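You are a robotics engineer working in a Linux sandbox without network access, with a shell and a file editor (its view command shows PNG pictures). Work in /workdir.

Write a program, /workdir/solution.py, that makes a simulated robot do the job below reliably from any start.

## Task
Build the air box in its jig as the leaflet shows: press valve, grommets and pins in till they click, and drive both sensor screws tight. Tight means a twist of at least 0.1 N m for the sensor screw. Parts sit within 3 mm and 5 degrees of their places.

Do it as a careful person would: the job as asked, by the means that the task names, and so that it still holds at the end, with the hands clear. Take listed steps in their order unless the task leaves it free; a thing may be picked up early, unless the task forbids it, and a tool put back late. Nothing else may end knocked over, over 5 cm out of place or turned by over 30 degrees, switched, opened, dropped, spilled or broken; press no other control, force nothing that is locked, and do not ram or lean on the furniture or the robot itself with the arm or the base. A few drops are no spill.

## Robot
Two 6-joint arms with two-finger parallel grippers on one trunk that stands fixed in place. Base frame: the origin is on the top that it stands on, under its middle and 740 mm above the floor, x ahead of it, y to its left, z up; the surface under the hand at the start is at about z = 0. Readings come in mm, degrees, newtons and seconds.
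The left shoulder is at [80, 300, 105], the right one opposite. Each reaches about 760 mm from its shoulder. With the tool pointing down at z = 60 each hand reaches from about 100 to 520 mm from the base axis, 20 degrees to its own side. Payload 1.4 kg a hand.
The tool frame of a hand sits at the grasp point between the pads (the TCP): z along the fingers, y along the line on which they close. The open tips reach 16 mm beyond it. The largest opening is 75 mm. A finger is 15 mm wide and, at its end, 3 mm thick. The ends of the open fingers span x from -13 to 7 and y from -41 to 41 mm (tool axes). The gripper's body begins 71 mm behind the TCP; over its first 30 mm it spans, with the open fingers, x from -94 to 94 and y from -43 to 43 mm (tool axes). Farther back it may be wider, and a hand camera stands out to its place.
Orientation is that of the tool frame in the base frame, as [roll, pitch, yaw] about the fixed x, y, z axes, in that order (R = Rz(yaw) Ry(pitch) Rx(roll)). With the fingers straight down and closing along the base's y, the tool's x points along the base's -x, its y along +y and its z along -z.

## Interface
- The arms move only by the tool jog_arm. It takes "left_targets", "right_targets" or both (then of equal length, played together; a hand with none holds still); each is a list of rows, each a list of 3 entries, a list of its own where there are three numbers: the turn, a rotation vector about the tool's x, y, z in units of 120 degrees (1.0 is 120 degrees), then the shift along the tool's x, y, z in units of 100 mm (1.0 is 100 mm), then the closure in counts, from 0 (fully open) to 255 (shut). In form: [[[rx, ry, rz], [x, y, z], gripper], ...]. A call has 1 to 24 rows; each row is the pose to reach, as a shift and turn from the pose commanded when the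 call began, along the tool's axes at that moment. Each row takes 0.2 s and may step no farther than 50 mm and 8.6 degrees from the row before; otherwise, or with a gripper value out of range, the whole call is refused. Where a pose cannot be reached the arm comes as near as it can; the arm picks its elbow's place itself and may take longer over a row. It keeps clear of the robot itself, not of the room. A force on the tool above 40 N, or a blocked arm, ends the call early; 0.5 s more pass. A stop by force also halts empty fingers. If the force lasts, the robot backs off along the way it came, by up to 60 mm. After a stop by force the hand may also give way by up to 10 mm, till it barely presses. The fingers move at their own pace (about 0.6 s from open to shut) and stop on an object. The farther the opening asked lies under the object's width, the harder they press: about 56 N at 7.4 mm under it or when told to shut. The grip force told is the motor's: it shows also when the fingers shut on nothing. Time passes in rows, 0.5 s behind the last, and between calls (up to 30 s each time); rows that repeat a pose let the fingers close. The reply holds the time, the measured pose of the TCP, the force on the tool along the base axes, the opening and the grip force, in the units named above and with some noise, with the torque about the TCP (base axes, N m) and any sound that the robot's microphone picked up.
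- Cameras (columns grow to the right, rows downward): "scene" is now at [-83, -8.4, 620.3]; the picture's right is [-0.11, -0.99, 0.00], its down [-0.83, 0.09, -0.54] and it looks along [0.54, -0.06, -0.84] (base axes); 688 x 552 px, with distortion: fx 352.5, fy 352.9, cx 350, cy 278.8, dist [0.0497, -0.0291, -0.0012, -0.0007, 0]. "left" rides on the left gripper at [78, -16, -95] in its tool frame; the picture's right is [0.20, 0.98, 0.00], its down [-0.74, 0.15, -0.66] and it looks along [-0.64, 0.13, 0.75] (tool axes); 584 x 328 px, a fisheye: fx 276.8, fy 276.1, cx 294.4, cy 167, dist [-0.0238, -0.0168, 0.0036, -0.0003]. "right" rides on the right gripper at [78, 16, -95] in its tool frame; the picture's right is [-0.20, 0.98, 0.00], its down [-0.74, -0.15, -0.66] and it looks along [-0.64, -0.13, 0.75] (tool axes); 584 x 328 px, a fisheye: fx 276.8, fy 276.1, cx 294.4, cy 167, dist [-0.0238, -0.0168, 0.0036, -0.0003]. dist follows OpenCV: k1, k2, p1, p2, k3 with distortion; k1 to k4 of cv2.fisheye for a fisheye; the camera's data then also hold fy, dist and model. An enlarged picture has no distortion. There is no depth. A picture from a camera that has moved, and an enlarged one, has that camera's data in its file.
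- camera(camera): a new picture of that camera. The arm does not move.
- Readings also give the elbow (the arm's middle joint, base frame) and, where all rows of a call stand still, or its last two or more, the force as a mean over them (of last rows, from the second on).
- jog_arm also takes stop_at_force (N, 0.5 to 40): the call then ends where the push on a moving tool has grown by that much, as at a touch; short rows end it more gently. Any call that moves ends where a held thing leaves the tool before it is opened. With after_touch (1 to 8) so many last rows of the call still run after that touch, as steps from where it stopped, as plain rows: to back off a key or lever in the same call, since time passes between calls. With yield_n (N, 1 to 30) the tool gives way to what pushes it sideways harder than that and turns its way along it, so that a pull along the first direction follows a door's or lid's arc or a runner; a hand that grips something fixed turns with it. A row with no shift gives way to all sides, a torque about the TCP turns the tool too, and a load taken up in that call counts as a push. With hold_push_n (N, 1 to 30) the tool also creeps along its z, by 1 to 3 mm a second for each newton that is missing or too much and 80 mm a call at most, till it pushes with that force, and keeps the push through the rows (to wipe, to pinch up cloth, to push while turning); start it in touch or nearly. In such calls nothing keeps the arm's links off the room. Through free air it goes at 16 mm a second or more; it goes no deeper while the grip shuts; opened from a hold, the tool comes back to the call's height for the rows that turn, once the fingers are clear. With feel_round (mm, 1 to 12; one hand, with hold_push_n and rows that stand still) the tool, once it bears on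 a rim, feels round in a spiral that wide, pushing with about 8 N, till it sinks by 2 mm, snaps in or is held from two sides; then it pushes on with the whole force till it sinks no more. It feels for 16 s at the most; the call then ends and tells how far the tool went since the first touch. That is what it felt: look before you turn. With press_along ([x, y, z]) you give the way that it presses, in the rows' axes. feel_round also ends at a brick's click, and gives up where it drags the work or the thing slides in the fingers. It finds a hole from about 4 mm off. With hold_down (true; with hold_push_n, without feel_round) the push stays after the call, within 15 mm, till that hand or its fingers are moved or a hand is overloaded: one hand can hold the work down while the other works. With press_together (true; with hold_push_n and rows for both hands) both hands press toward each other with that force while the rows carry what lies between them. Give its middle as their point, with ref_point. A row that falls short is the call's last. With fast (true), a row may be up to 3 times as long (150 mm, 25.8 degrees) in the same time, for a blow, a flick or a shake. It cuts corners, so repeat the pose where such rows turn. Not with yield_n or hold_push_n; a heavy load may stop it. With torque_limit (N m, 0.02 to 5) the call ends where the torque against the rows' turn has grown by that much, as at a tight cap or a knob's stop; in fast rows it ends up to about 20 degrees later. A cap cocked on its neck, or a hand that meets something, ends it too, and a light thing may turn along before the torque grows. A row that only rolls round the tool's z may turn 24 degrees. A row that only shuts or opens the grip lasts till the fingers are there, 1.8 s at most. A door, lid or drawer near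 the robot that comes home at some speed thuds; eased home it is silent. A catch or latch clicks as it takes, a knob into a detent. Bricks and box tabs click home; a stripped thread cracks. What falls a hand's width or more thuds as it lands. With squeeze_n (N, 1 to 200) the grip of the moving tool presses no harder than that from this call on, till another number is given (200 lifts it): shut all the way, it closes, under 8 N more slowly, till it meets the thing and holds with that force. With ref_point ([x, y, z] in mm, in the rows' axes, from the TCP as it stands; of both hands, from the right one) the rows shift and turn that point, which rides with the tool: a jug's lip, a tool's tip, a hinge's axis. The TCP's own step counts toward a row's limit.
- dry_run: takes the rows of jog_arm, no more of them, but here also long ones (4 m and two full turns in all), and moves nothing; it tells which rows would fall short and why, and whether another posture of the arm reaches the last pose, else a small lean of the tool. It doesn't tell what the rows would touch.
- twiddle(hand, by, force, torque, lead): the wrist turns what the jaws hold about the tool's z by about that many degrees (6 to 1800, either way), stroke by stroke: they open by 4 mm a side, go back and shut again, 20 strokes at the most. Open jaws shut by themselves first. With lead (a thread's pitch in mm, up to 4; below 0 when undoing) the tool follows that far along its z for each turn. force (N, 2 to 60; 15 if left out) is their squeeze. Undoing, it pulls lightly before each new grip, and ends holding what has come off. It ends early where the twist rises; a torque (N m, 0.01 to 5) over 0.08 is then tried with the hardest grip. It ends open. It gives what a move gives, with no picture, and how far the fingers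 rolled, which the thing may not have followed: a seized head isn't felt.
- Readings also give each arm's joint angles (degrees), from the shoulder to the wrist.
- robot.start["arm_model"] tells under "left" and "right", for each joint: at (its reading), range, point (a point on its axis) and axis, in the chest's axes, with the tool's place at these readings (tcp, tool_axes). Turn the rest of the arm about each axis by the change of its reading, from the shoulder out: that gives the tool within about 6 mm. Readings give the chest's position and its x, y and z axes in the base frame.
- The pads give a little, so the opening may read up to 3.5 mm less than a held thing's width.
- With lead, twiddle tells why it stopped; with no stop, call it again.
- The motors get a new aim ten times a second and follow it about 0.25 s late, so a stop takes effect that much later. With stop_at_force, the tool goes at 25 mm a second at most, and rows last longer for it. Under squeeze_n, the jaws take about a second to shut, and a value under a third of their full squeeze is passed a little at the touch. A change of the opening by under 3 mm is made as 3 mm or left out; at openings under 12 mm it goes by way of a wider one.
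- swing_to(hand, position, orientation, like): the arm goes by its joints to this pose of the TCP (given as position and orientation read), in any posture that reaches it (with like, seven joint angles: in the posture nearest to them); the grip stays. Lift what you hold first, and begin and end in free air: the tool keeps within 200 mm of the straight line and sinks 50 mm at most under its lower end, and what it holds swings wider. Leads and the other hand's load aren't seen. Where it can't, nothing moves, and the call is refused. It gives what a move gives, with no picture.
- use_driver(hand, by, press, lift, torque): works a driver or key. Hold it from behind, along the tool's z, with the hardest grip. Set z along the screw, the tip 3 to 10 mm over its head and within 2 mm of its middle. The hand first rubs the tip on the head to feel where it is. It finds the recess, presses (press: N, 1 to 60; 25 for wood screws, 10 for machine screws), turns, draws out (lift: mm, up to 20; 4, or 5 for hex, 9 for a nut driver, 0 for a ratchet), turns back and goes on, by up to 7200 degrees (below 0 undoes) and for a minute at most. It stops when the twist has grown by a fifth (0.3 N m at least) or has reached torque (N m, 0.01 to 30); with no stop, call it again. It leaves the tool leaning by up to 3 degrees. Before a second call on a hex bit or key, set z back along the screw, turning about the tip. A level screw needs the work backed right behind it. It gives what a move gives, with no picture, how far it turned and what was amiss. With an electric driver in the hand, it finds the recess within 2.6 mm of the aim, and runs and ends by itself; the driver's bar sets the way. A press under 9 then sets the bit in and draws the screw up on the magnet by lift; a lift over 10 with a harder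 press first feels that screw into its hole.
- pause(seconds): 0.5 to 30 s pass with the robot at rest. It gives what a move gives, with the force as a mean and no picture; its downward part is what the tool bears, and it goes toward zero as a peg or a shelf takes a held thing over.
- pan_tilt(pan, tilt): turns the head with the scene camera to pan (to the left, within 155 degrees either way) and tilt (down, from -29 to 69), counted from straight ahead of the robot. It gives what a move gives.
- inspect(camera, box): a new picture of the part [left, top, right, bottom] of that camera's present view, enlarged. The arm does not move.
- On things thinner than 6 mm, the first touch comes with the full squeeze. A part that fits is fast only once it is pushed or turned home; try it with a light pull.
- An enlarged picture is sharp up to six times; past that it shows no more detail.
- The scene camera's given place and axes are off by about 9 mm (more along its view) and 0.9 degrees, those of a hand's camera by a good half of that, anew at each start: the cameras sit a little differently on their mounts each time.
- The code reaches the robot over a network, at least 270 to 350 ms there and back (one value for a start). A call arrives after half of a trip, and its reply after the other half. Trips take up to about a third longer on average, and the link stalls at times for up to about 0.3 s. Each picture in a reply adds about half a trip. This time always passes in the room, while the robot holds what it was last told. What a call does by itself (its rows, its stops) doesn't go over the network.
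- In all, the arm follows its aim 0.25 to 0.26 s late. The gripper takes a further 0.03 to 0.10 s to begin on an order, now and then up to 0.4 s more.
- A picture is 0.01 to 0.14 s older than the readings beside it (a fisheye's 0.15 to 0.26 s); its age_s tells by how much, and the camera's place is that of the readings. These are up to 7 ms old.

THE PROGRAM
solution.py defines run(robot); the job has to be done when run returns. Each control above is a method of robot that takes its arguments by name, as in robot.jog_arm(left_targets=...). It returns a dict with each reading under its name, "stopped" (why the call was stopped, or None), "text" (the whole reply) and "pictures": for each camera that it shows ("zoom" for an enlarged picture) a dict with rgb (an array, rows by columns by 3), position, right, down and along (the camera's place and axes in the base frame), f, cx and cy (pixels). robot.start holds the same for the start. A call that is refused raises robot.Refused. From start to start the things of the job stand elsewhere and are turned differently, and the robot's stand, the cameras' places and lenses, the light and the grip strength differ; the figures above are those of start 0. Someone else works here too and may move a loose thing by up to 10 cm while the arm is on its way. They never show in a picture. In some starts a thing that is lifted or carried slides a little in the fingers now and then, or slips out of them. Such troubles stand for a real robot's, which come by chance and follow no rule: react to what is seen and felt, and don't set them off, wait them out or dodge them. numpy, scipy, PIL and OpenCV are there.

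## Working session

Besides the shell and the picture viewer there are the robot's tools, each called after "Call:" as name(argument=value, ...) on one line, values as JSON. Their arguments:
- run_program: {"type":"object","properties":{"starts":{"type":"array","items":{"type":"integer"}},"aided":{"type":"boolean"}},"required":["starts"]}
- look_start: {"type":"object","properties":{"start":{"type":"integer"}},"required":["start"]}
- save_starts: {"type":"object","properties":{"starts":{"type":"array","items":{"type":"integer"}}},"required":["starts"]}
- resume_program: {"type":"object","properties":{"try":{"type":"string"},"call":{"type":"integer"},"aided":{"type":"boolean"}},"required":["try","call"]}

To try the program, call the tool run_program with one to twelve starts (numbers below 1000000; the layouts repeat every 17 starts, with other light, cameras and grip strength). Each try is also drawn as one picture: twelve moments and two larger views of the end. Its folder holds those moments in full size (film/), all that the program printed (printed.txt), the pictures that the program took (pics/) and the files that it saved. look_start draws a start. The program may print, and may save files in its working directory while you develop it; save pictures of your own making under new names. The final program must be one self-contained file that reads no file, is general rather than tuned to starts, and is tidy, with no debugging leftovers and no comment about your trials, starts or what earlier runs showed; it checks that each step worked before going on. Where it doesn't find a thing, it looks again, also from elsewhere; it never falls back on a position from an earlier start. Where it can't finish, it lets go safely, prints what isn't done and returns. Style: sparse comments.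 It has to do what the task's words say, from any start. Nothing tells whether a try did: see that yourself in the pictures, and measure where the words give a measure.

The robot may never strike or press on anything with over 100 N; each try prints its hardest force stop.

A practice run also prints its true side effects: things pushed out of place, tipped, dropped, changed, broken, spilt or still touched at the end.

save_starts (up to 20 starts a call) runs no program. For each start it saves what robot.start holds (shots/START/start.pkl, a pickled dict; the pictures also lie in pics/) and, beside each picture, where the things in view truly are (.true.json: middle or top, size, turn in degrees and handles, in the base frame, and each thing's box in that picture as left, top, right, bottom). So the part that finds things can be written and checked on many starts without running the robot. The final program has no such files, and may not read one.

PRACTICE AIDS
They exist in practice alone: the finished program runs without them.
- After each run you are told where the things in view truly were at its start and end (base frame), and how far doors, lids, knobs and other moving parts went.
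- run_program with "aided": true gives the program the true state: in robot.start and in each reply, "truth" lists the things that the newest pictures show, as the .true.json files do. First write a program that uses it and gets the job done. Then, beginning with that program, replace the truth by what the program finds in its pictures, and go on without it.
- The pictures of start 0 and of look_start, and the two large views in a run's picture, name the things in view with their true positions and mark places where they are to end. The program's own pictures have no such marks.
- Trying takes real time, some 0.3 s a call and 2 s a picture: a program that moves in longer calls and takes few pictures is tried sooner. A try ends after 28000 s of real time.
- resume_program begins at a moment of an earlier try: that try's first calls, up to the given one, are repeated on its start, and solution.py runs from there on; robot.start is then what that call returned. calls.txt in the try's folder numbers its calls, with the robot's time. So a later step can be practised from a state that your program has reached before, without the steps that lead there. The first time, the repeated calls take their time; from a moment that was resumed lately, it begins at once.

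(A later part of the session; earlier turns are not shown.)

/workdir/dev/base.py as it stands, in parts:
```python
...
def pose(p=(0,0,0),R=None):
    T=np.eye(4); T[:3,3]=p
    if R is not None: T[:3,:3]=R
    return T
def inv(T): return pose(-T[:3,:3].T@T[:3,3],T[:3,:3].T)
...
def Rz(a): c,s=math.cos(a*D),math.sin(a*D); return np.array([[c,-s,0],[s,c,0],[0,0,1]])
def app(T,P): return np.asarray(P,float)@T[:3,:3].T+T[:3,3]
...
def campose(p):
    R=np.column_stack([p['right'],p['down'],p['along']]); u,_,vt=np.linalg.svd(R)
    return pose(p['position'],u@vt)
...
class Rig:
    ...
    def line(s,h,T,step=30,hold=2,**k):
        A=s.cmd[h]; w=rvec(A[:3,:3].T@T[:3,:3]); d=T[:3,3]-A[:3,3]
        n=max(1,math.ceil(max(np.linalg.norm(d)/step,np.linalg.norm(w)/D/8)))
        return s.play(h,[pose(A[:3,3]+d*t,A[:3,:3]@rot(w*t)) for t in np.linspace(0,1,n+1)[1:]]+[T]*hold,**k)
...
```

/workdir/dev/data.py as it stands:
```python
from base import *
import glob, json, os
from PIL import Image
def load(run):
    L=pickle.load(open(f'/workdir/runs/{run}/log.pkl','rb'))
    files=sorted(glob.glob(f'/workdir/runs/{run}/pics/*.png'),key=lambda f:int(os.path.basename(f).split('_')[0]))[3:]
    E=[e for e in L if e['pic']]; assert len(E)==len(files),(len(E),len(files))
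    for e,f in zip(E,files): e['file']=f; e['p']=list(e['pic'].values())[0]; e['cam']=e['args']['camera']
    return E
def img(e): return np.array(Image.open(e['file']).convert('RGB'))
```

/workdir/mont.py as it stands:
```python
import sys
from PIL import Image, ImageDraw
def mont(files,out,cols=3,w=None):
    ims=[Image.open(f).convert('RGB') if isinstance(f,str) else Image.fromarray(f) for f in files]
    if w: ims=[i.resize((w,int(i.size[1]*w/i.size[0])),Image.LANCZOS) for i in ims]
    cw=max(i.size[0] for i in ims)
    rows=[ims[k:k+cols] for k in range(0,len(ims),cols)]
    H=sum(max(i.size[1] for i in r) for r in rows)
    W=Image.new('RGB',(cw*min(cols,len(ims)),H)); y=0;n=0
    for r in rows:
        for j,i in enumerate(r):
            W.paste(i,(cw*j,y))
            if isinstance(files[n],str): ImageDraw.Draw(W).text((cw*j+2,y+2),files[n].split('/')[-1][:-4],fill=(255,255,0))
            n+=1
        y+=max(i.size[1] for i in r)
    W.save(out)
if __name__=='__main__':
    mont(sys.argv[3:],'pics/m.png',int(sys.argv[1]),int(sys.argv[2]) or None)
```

View /workdir/pics/m.png

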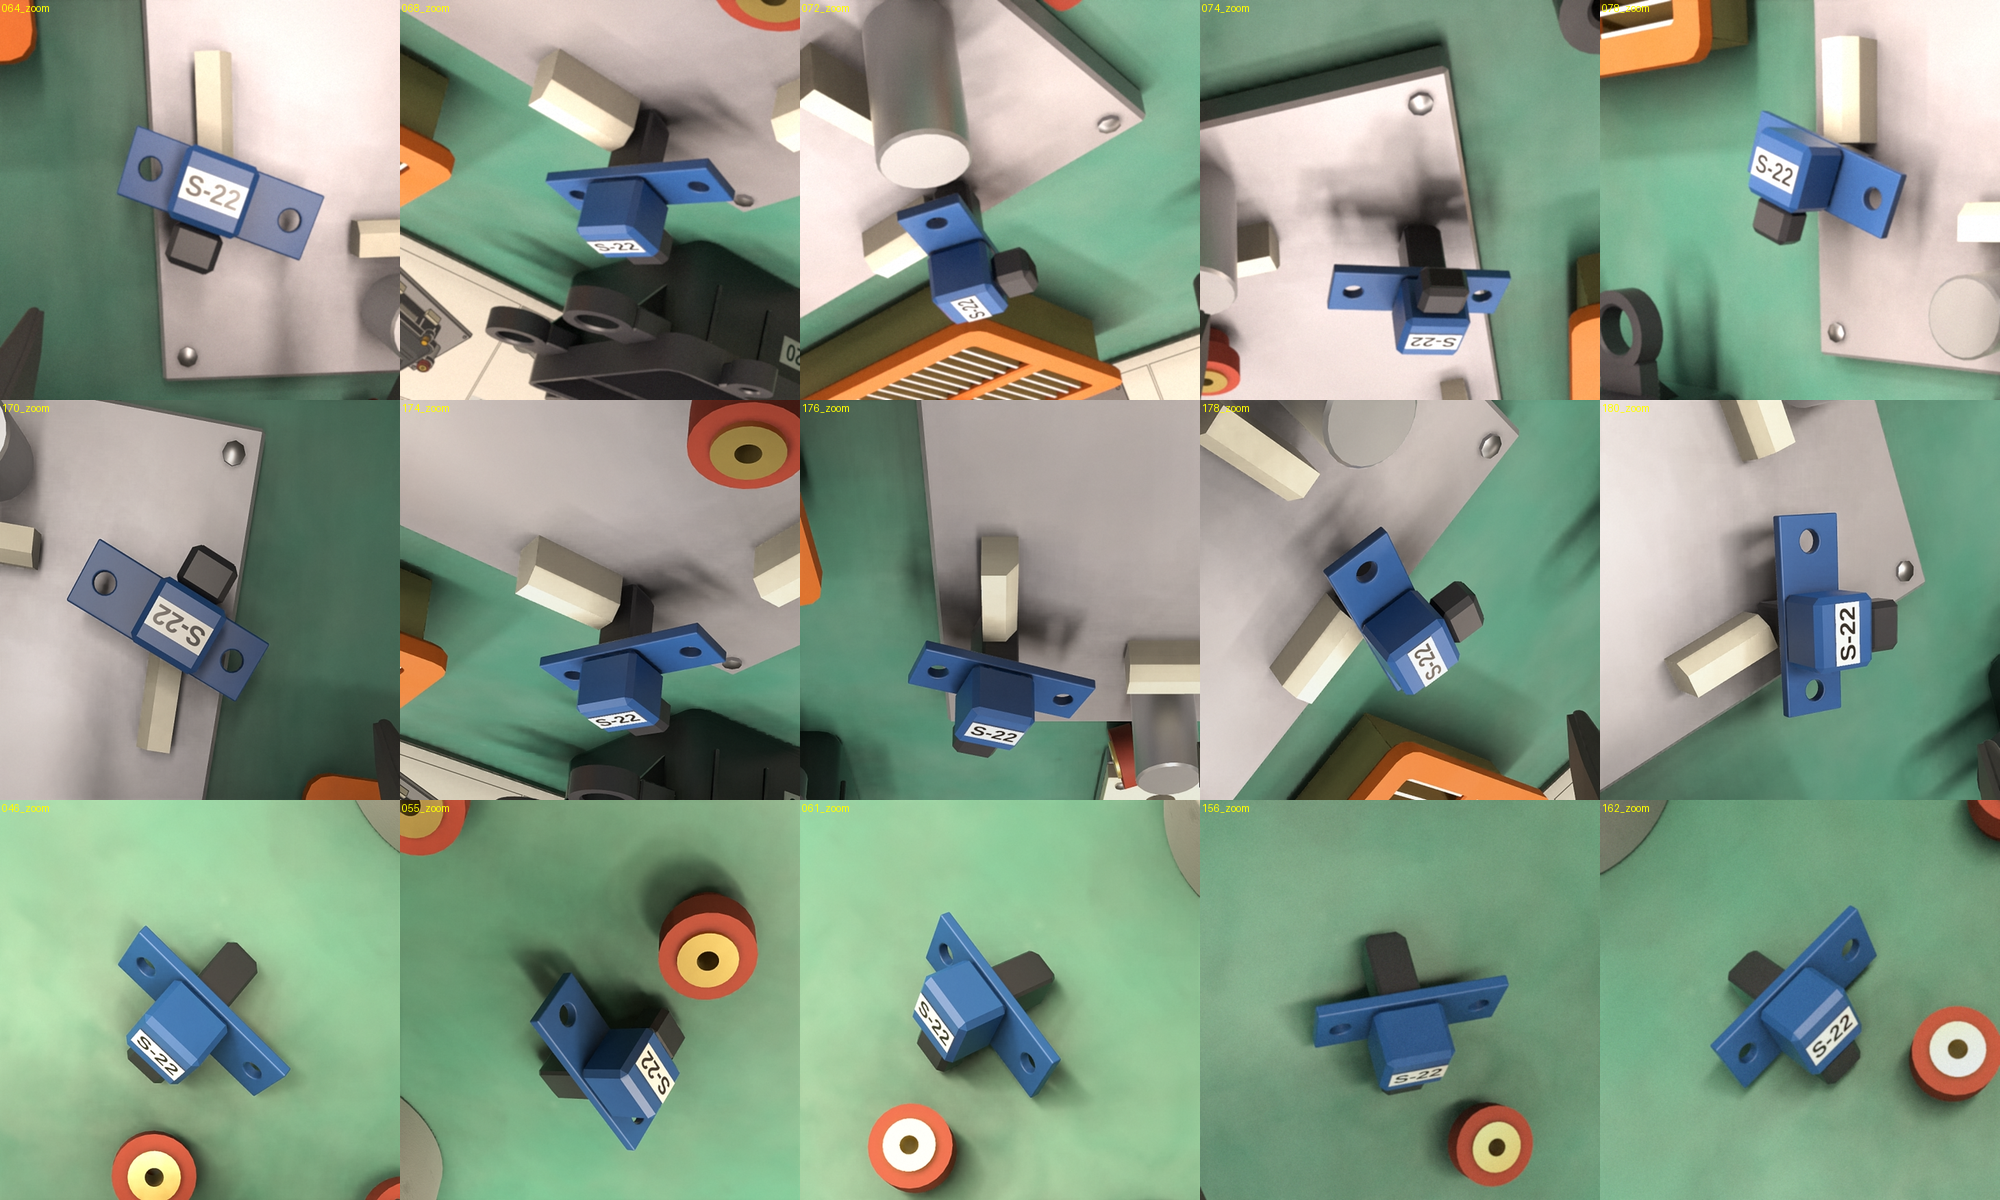

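```bash
cd /workdir; cat > dev/mm.py <<'E'
import sys; sys.path.insert(0,'/workdir')
from mont import mont
import glob
F=[]
for a in sys.argv[3:]:
    r,n=a.split(':'); r={'8':'005_start8','7':'005_start7'}.get(r,r)
    for k in n.split(','): F.append(glob.glob(f'/workdir/runs/{r}/pics/{int(k):03d}_*.png')[0])
mont(F,'/workdir/pics/m.png',int(sys.argv[1]),int(sys.argv[2]) or None)
E
python3 dev/mm.py 5 400 8:194,197,201,204,206,94,96,188,191,81 7:64,66,84,179,76
```

```text
(no output)
```

View /workdir/pics/m.png

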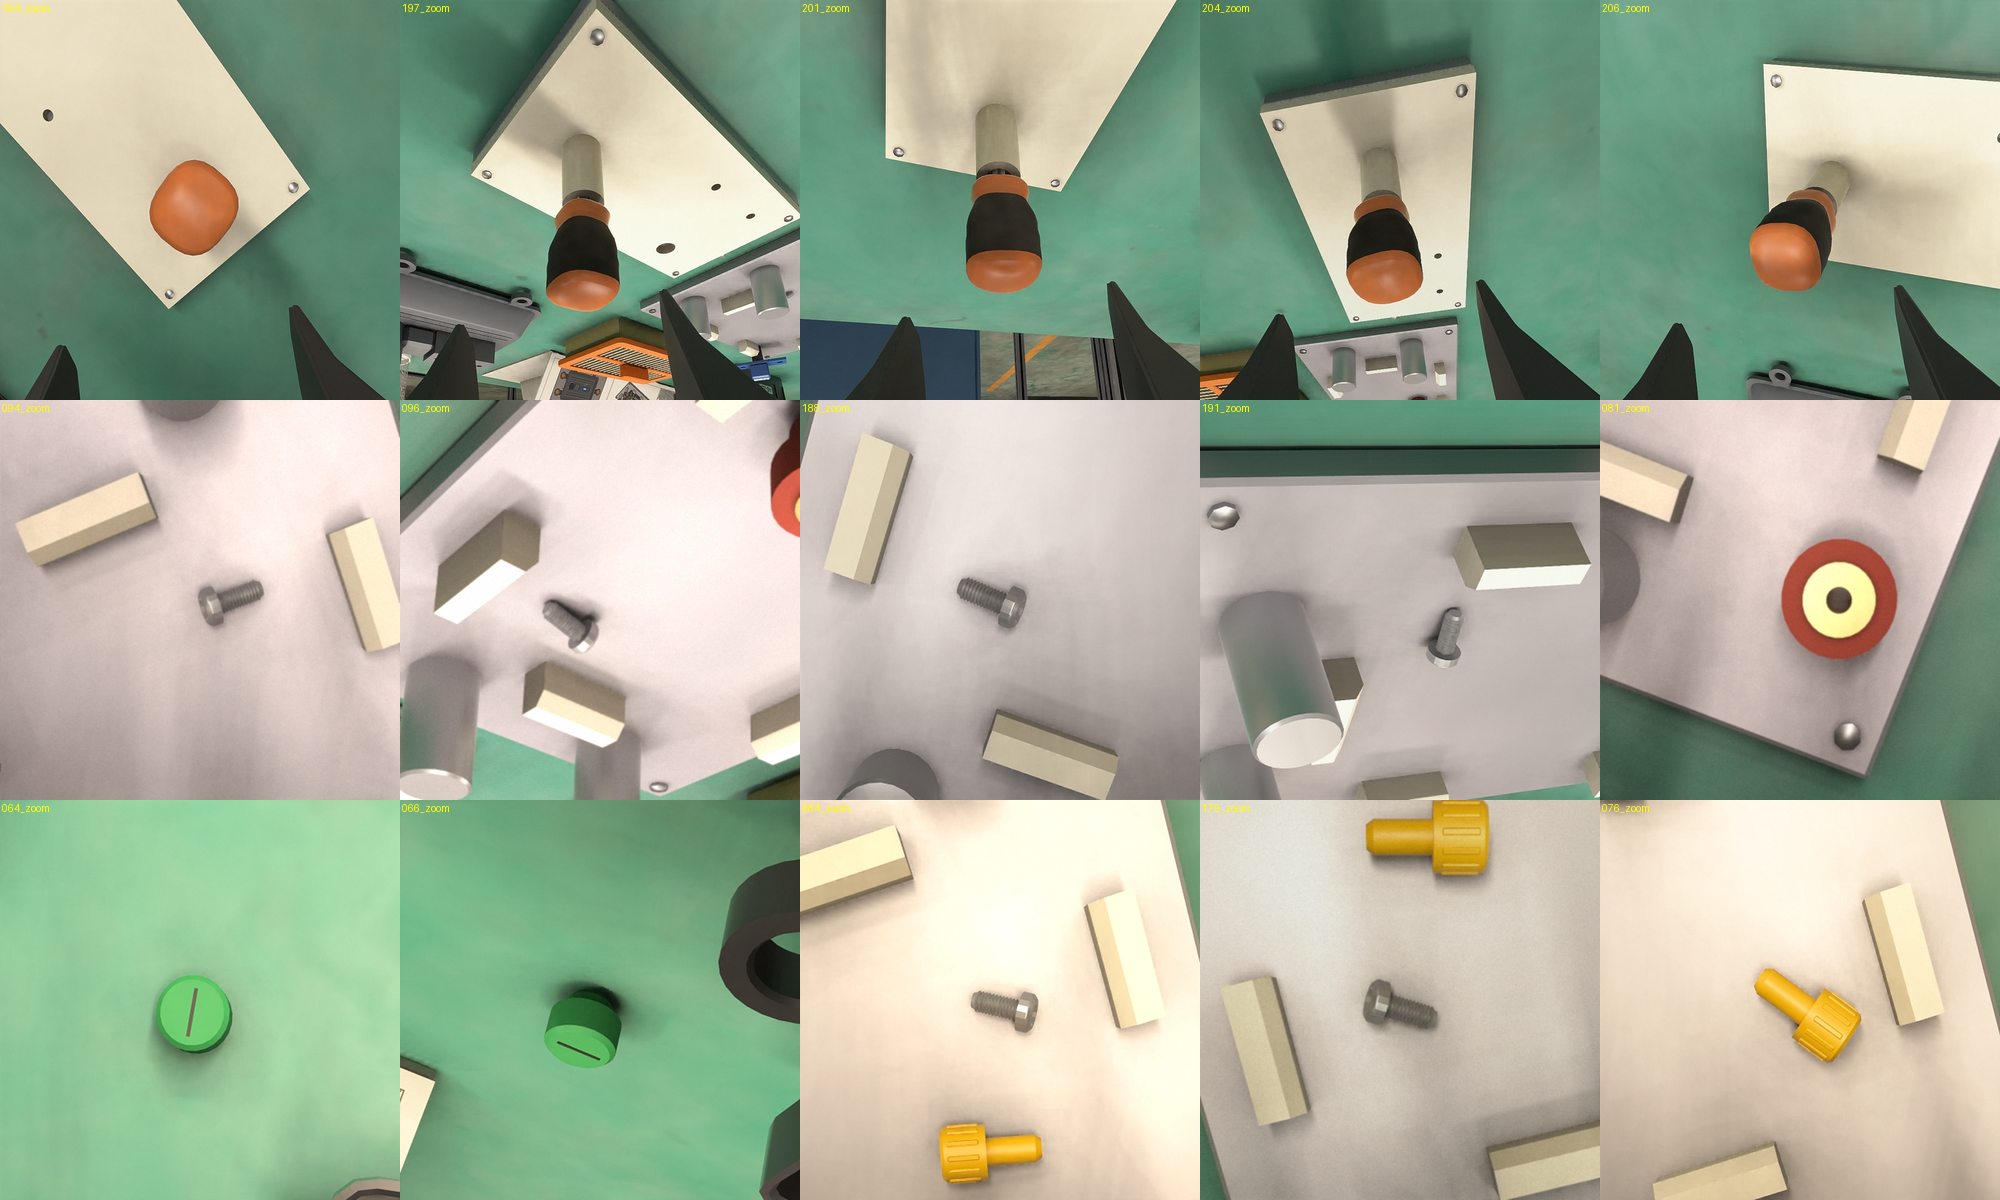

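```bash
cd /workdir; python3 dev/mm.py 4 500 8:153,156,160,163,48,51,53,57 7:32,35,37,41
```

```text
(no output)
```

View /workdir/pics/m.png

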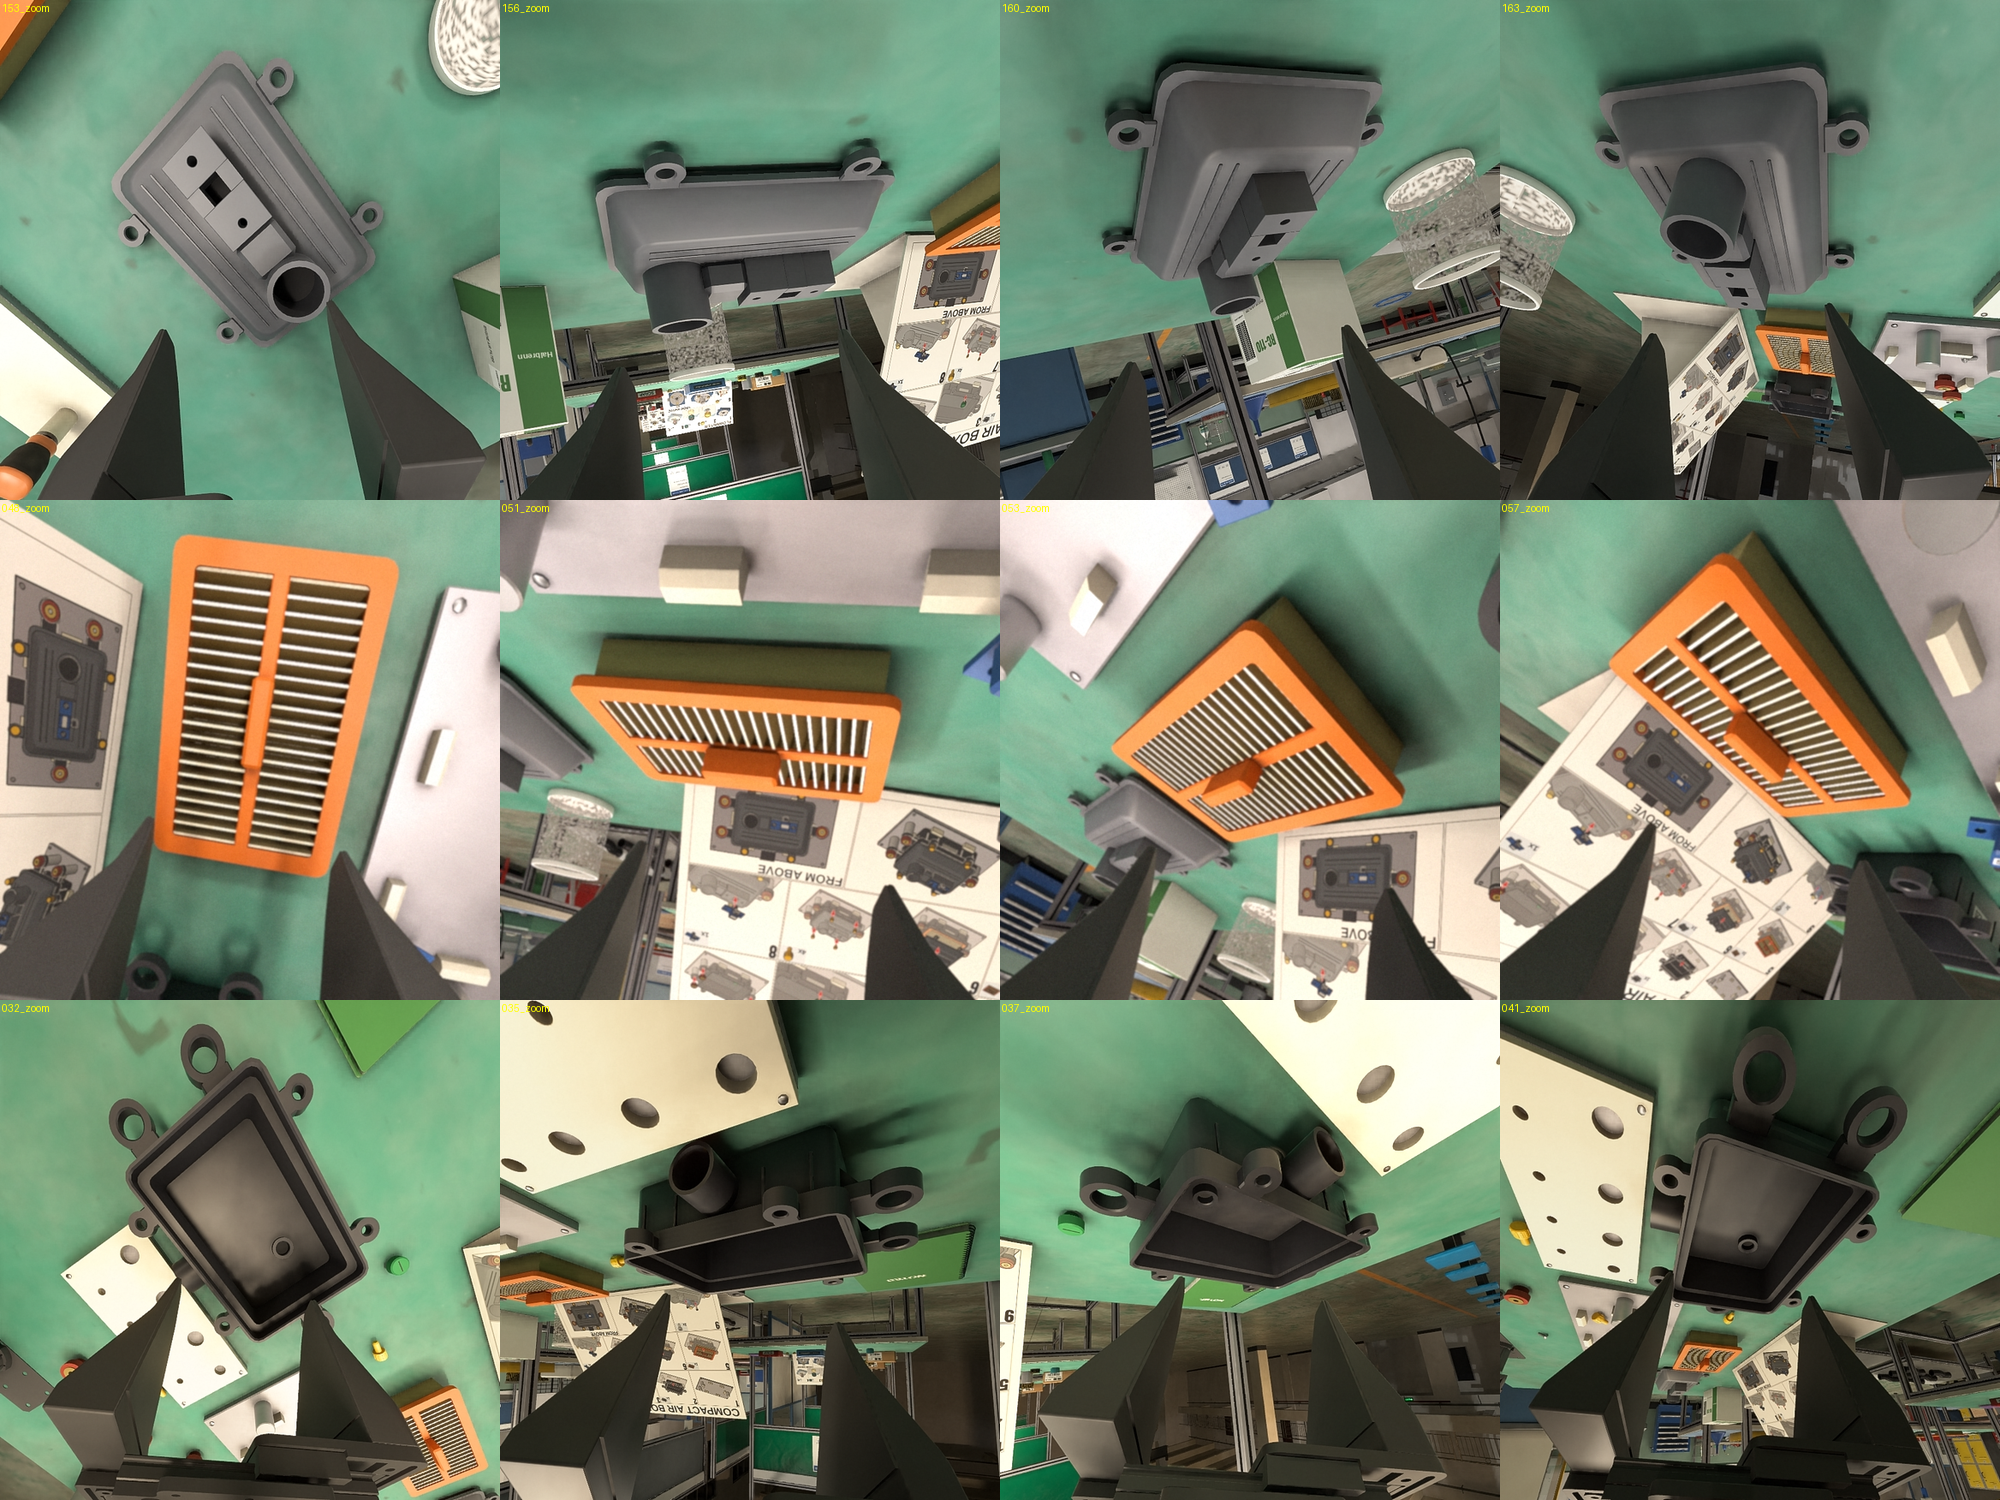

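```bash
cd /workdir/dev; cat > rect.py <<'E'
from data import *
def rect(e,T,z,xr,yr,s=3,C=None,grid=10,gain=1):
    p=e['p']; C=campose(p) if C is None else C
    xs=np.arange(xr[0],xr[1],1/s); ys=np.arange(yr[1],yr[0],-1/s); X,Y=np.meshgrid(xs,ys)
    c=app(inv(C)@T,np.stack([X,Y,0*X+z],-1))
    im=cv2.remap(img(e),(p['f']*c[...,0]/c[...,2]+p['cx']).astype('f4'),(p['f']*c[...,1]/c[...,2]+p['cy']).astype('f4'),cv2.INTER_CUBIC)
    im=(255*(im/255.)**(1/gain)).astype('u1'); o=im.copy()
    for x in range(int(np.ceil(xr[0]/grid))*grid,xr[1],grid):
        u=int(round((x-xr[0])*s)); cv2.line(o,(u,0),(u,9999),(255,0,0) if x%(5*grid)==0 else (0,0,255),1)
        if x%(2*grid)==0: cv2.putText(im,str(x),(u+1,12),0,.38,(255,255,0)); cv2.putText(o,str(x),(u+1,12),0,.38,(255,255,0))
    for y in range(int(np.ceil(yr[0]/grid))*grid,yr[1],grid):
        v=int(round((yr[1]-y)*s)); cv2.line(o,(0,v),(9999,v),(255,0,0) if y%(5*grid)==0 else (0,0,255),1)
        if y%(2*grid)==0: cv2.putText(im,str(y),(1,v-1),0,.38,(255,255,0)); cv2.putText(o,str(y),(1,v-1),0,.38,(255,255,0))
    return cv2.addWeighted(im,.7,o,.3,0)
def pick(E,n): return [e for e in E if int(os.path.basename(e['file']).split('_')[0])==n][0]
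if __name__=='__main__':
    import sys; sys.path.insert(0,'..')
    from mont import mont
    E=load('005_start8'); F=load('005_start7')
    mont([rect(pick(F,24),pose([330,-100,0],Rz(-90)),12,(-165,165),(-100,110)),rect(pick(F,25),pose([305,210,0],Rz(-90)),12,(-165,165),(-100,110)),
      rect(pick(E,27),pose([305,-240,0],Rz(-90)),12,(-165,165),(-100,110)),rect(pick(F,8),pose([452,248,0],Rz(94)),70,(-165,165),(-100,110),gain=1.6),
      rect(pick(E,10),pose([567,-276,0],Rz(-88)),68,(-165,165),(-100,110)),rect(pick(F,9),pose([518,-160,0],Rz(-89)),38,(-165,165),(-100,110))],'../pics/m.png',2)
E
python3 rect.py
```

```text
(no output)
```

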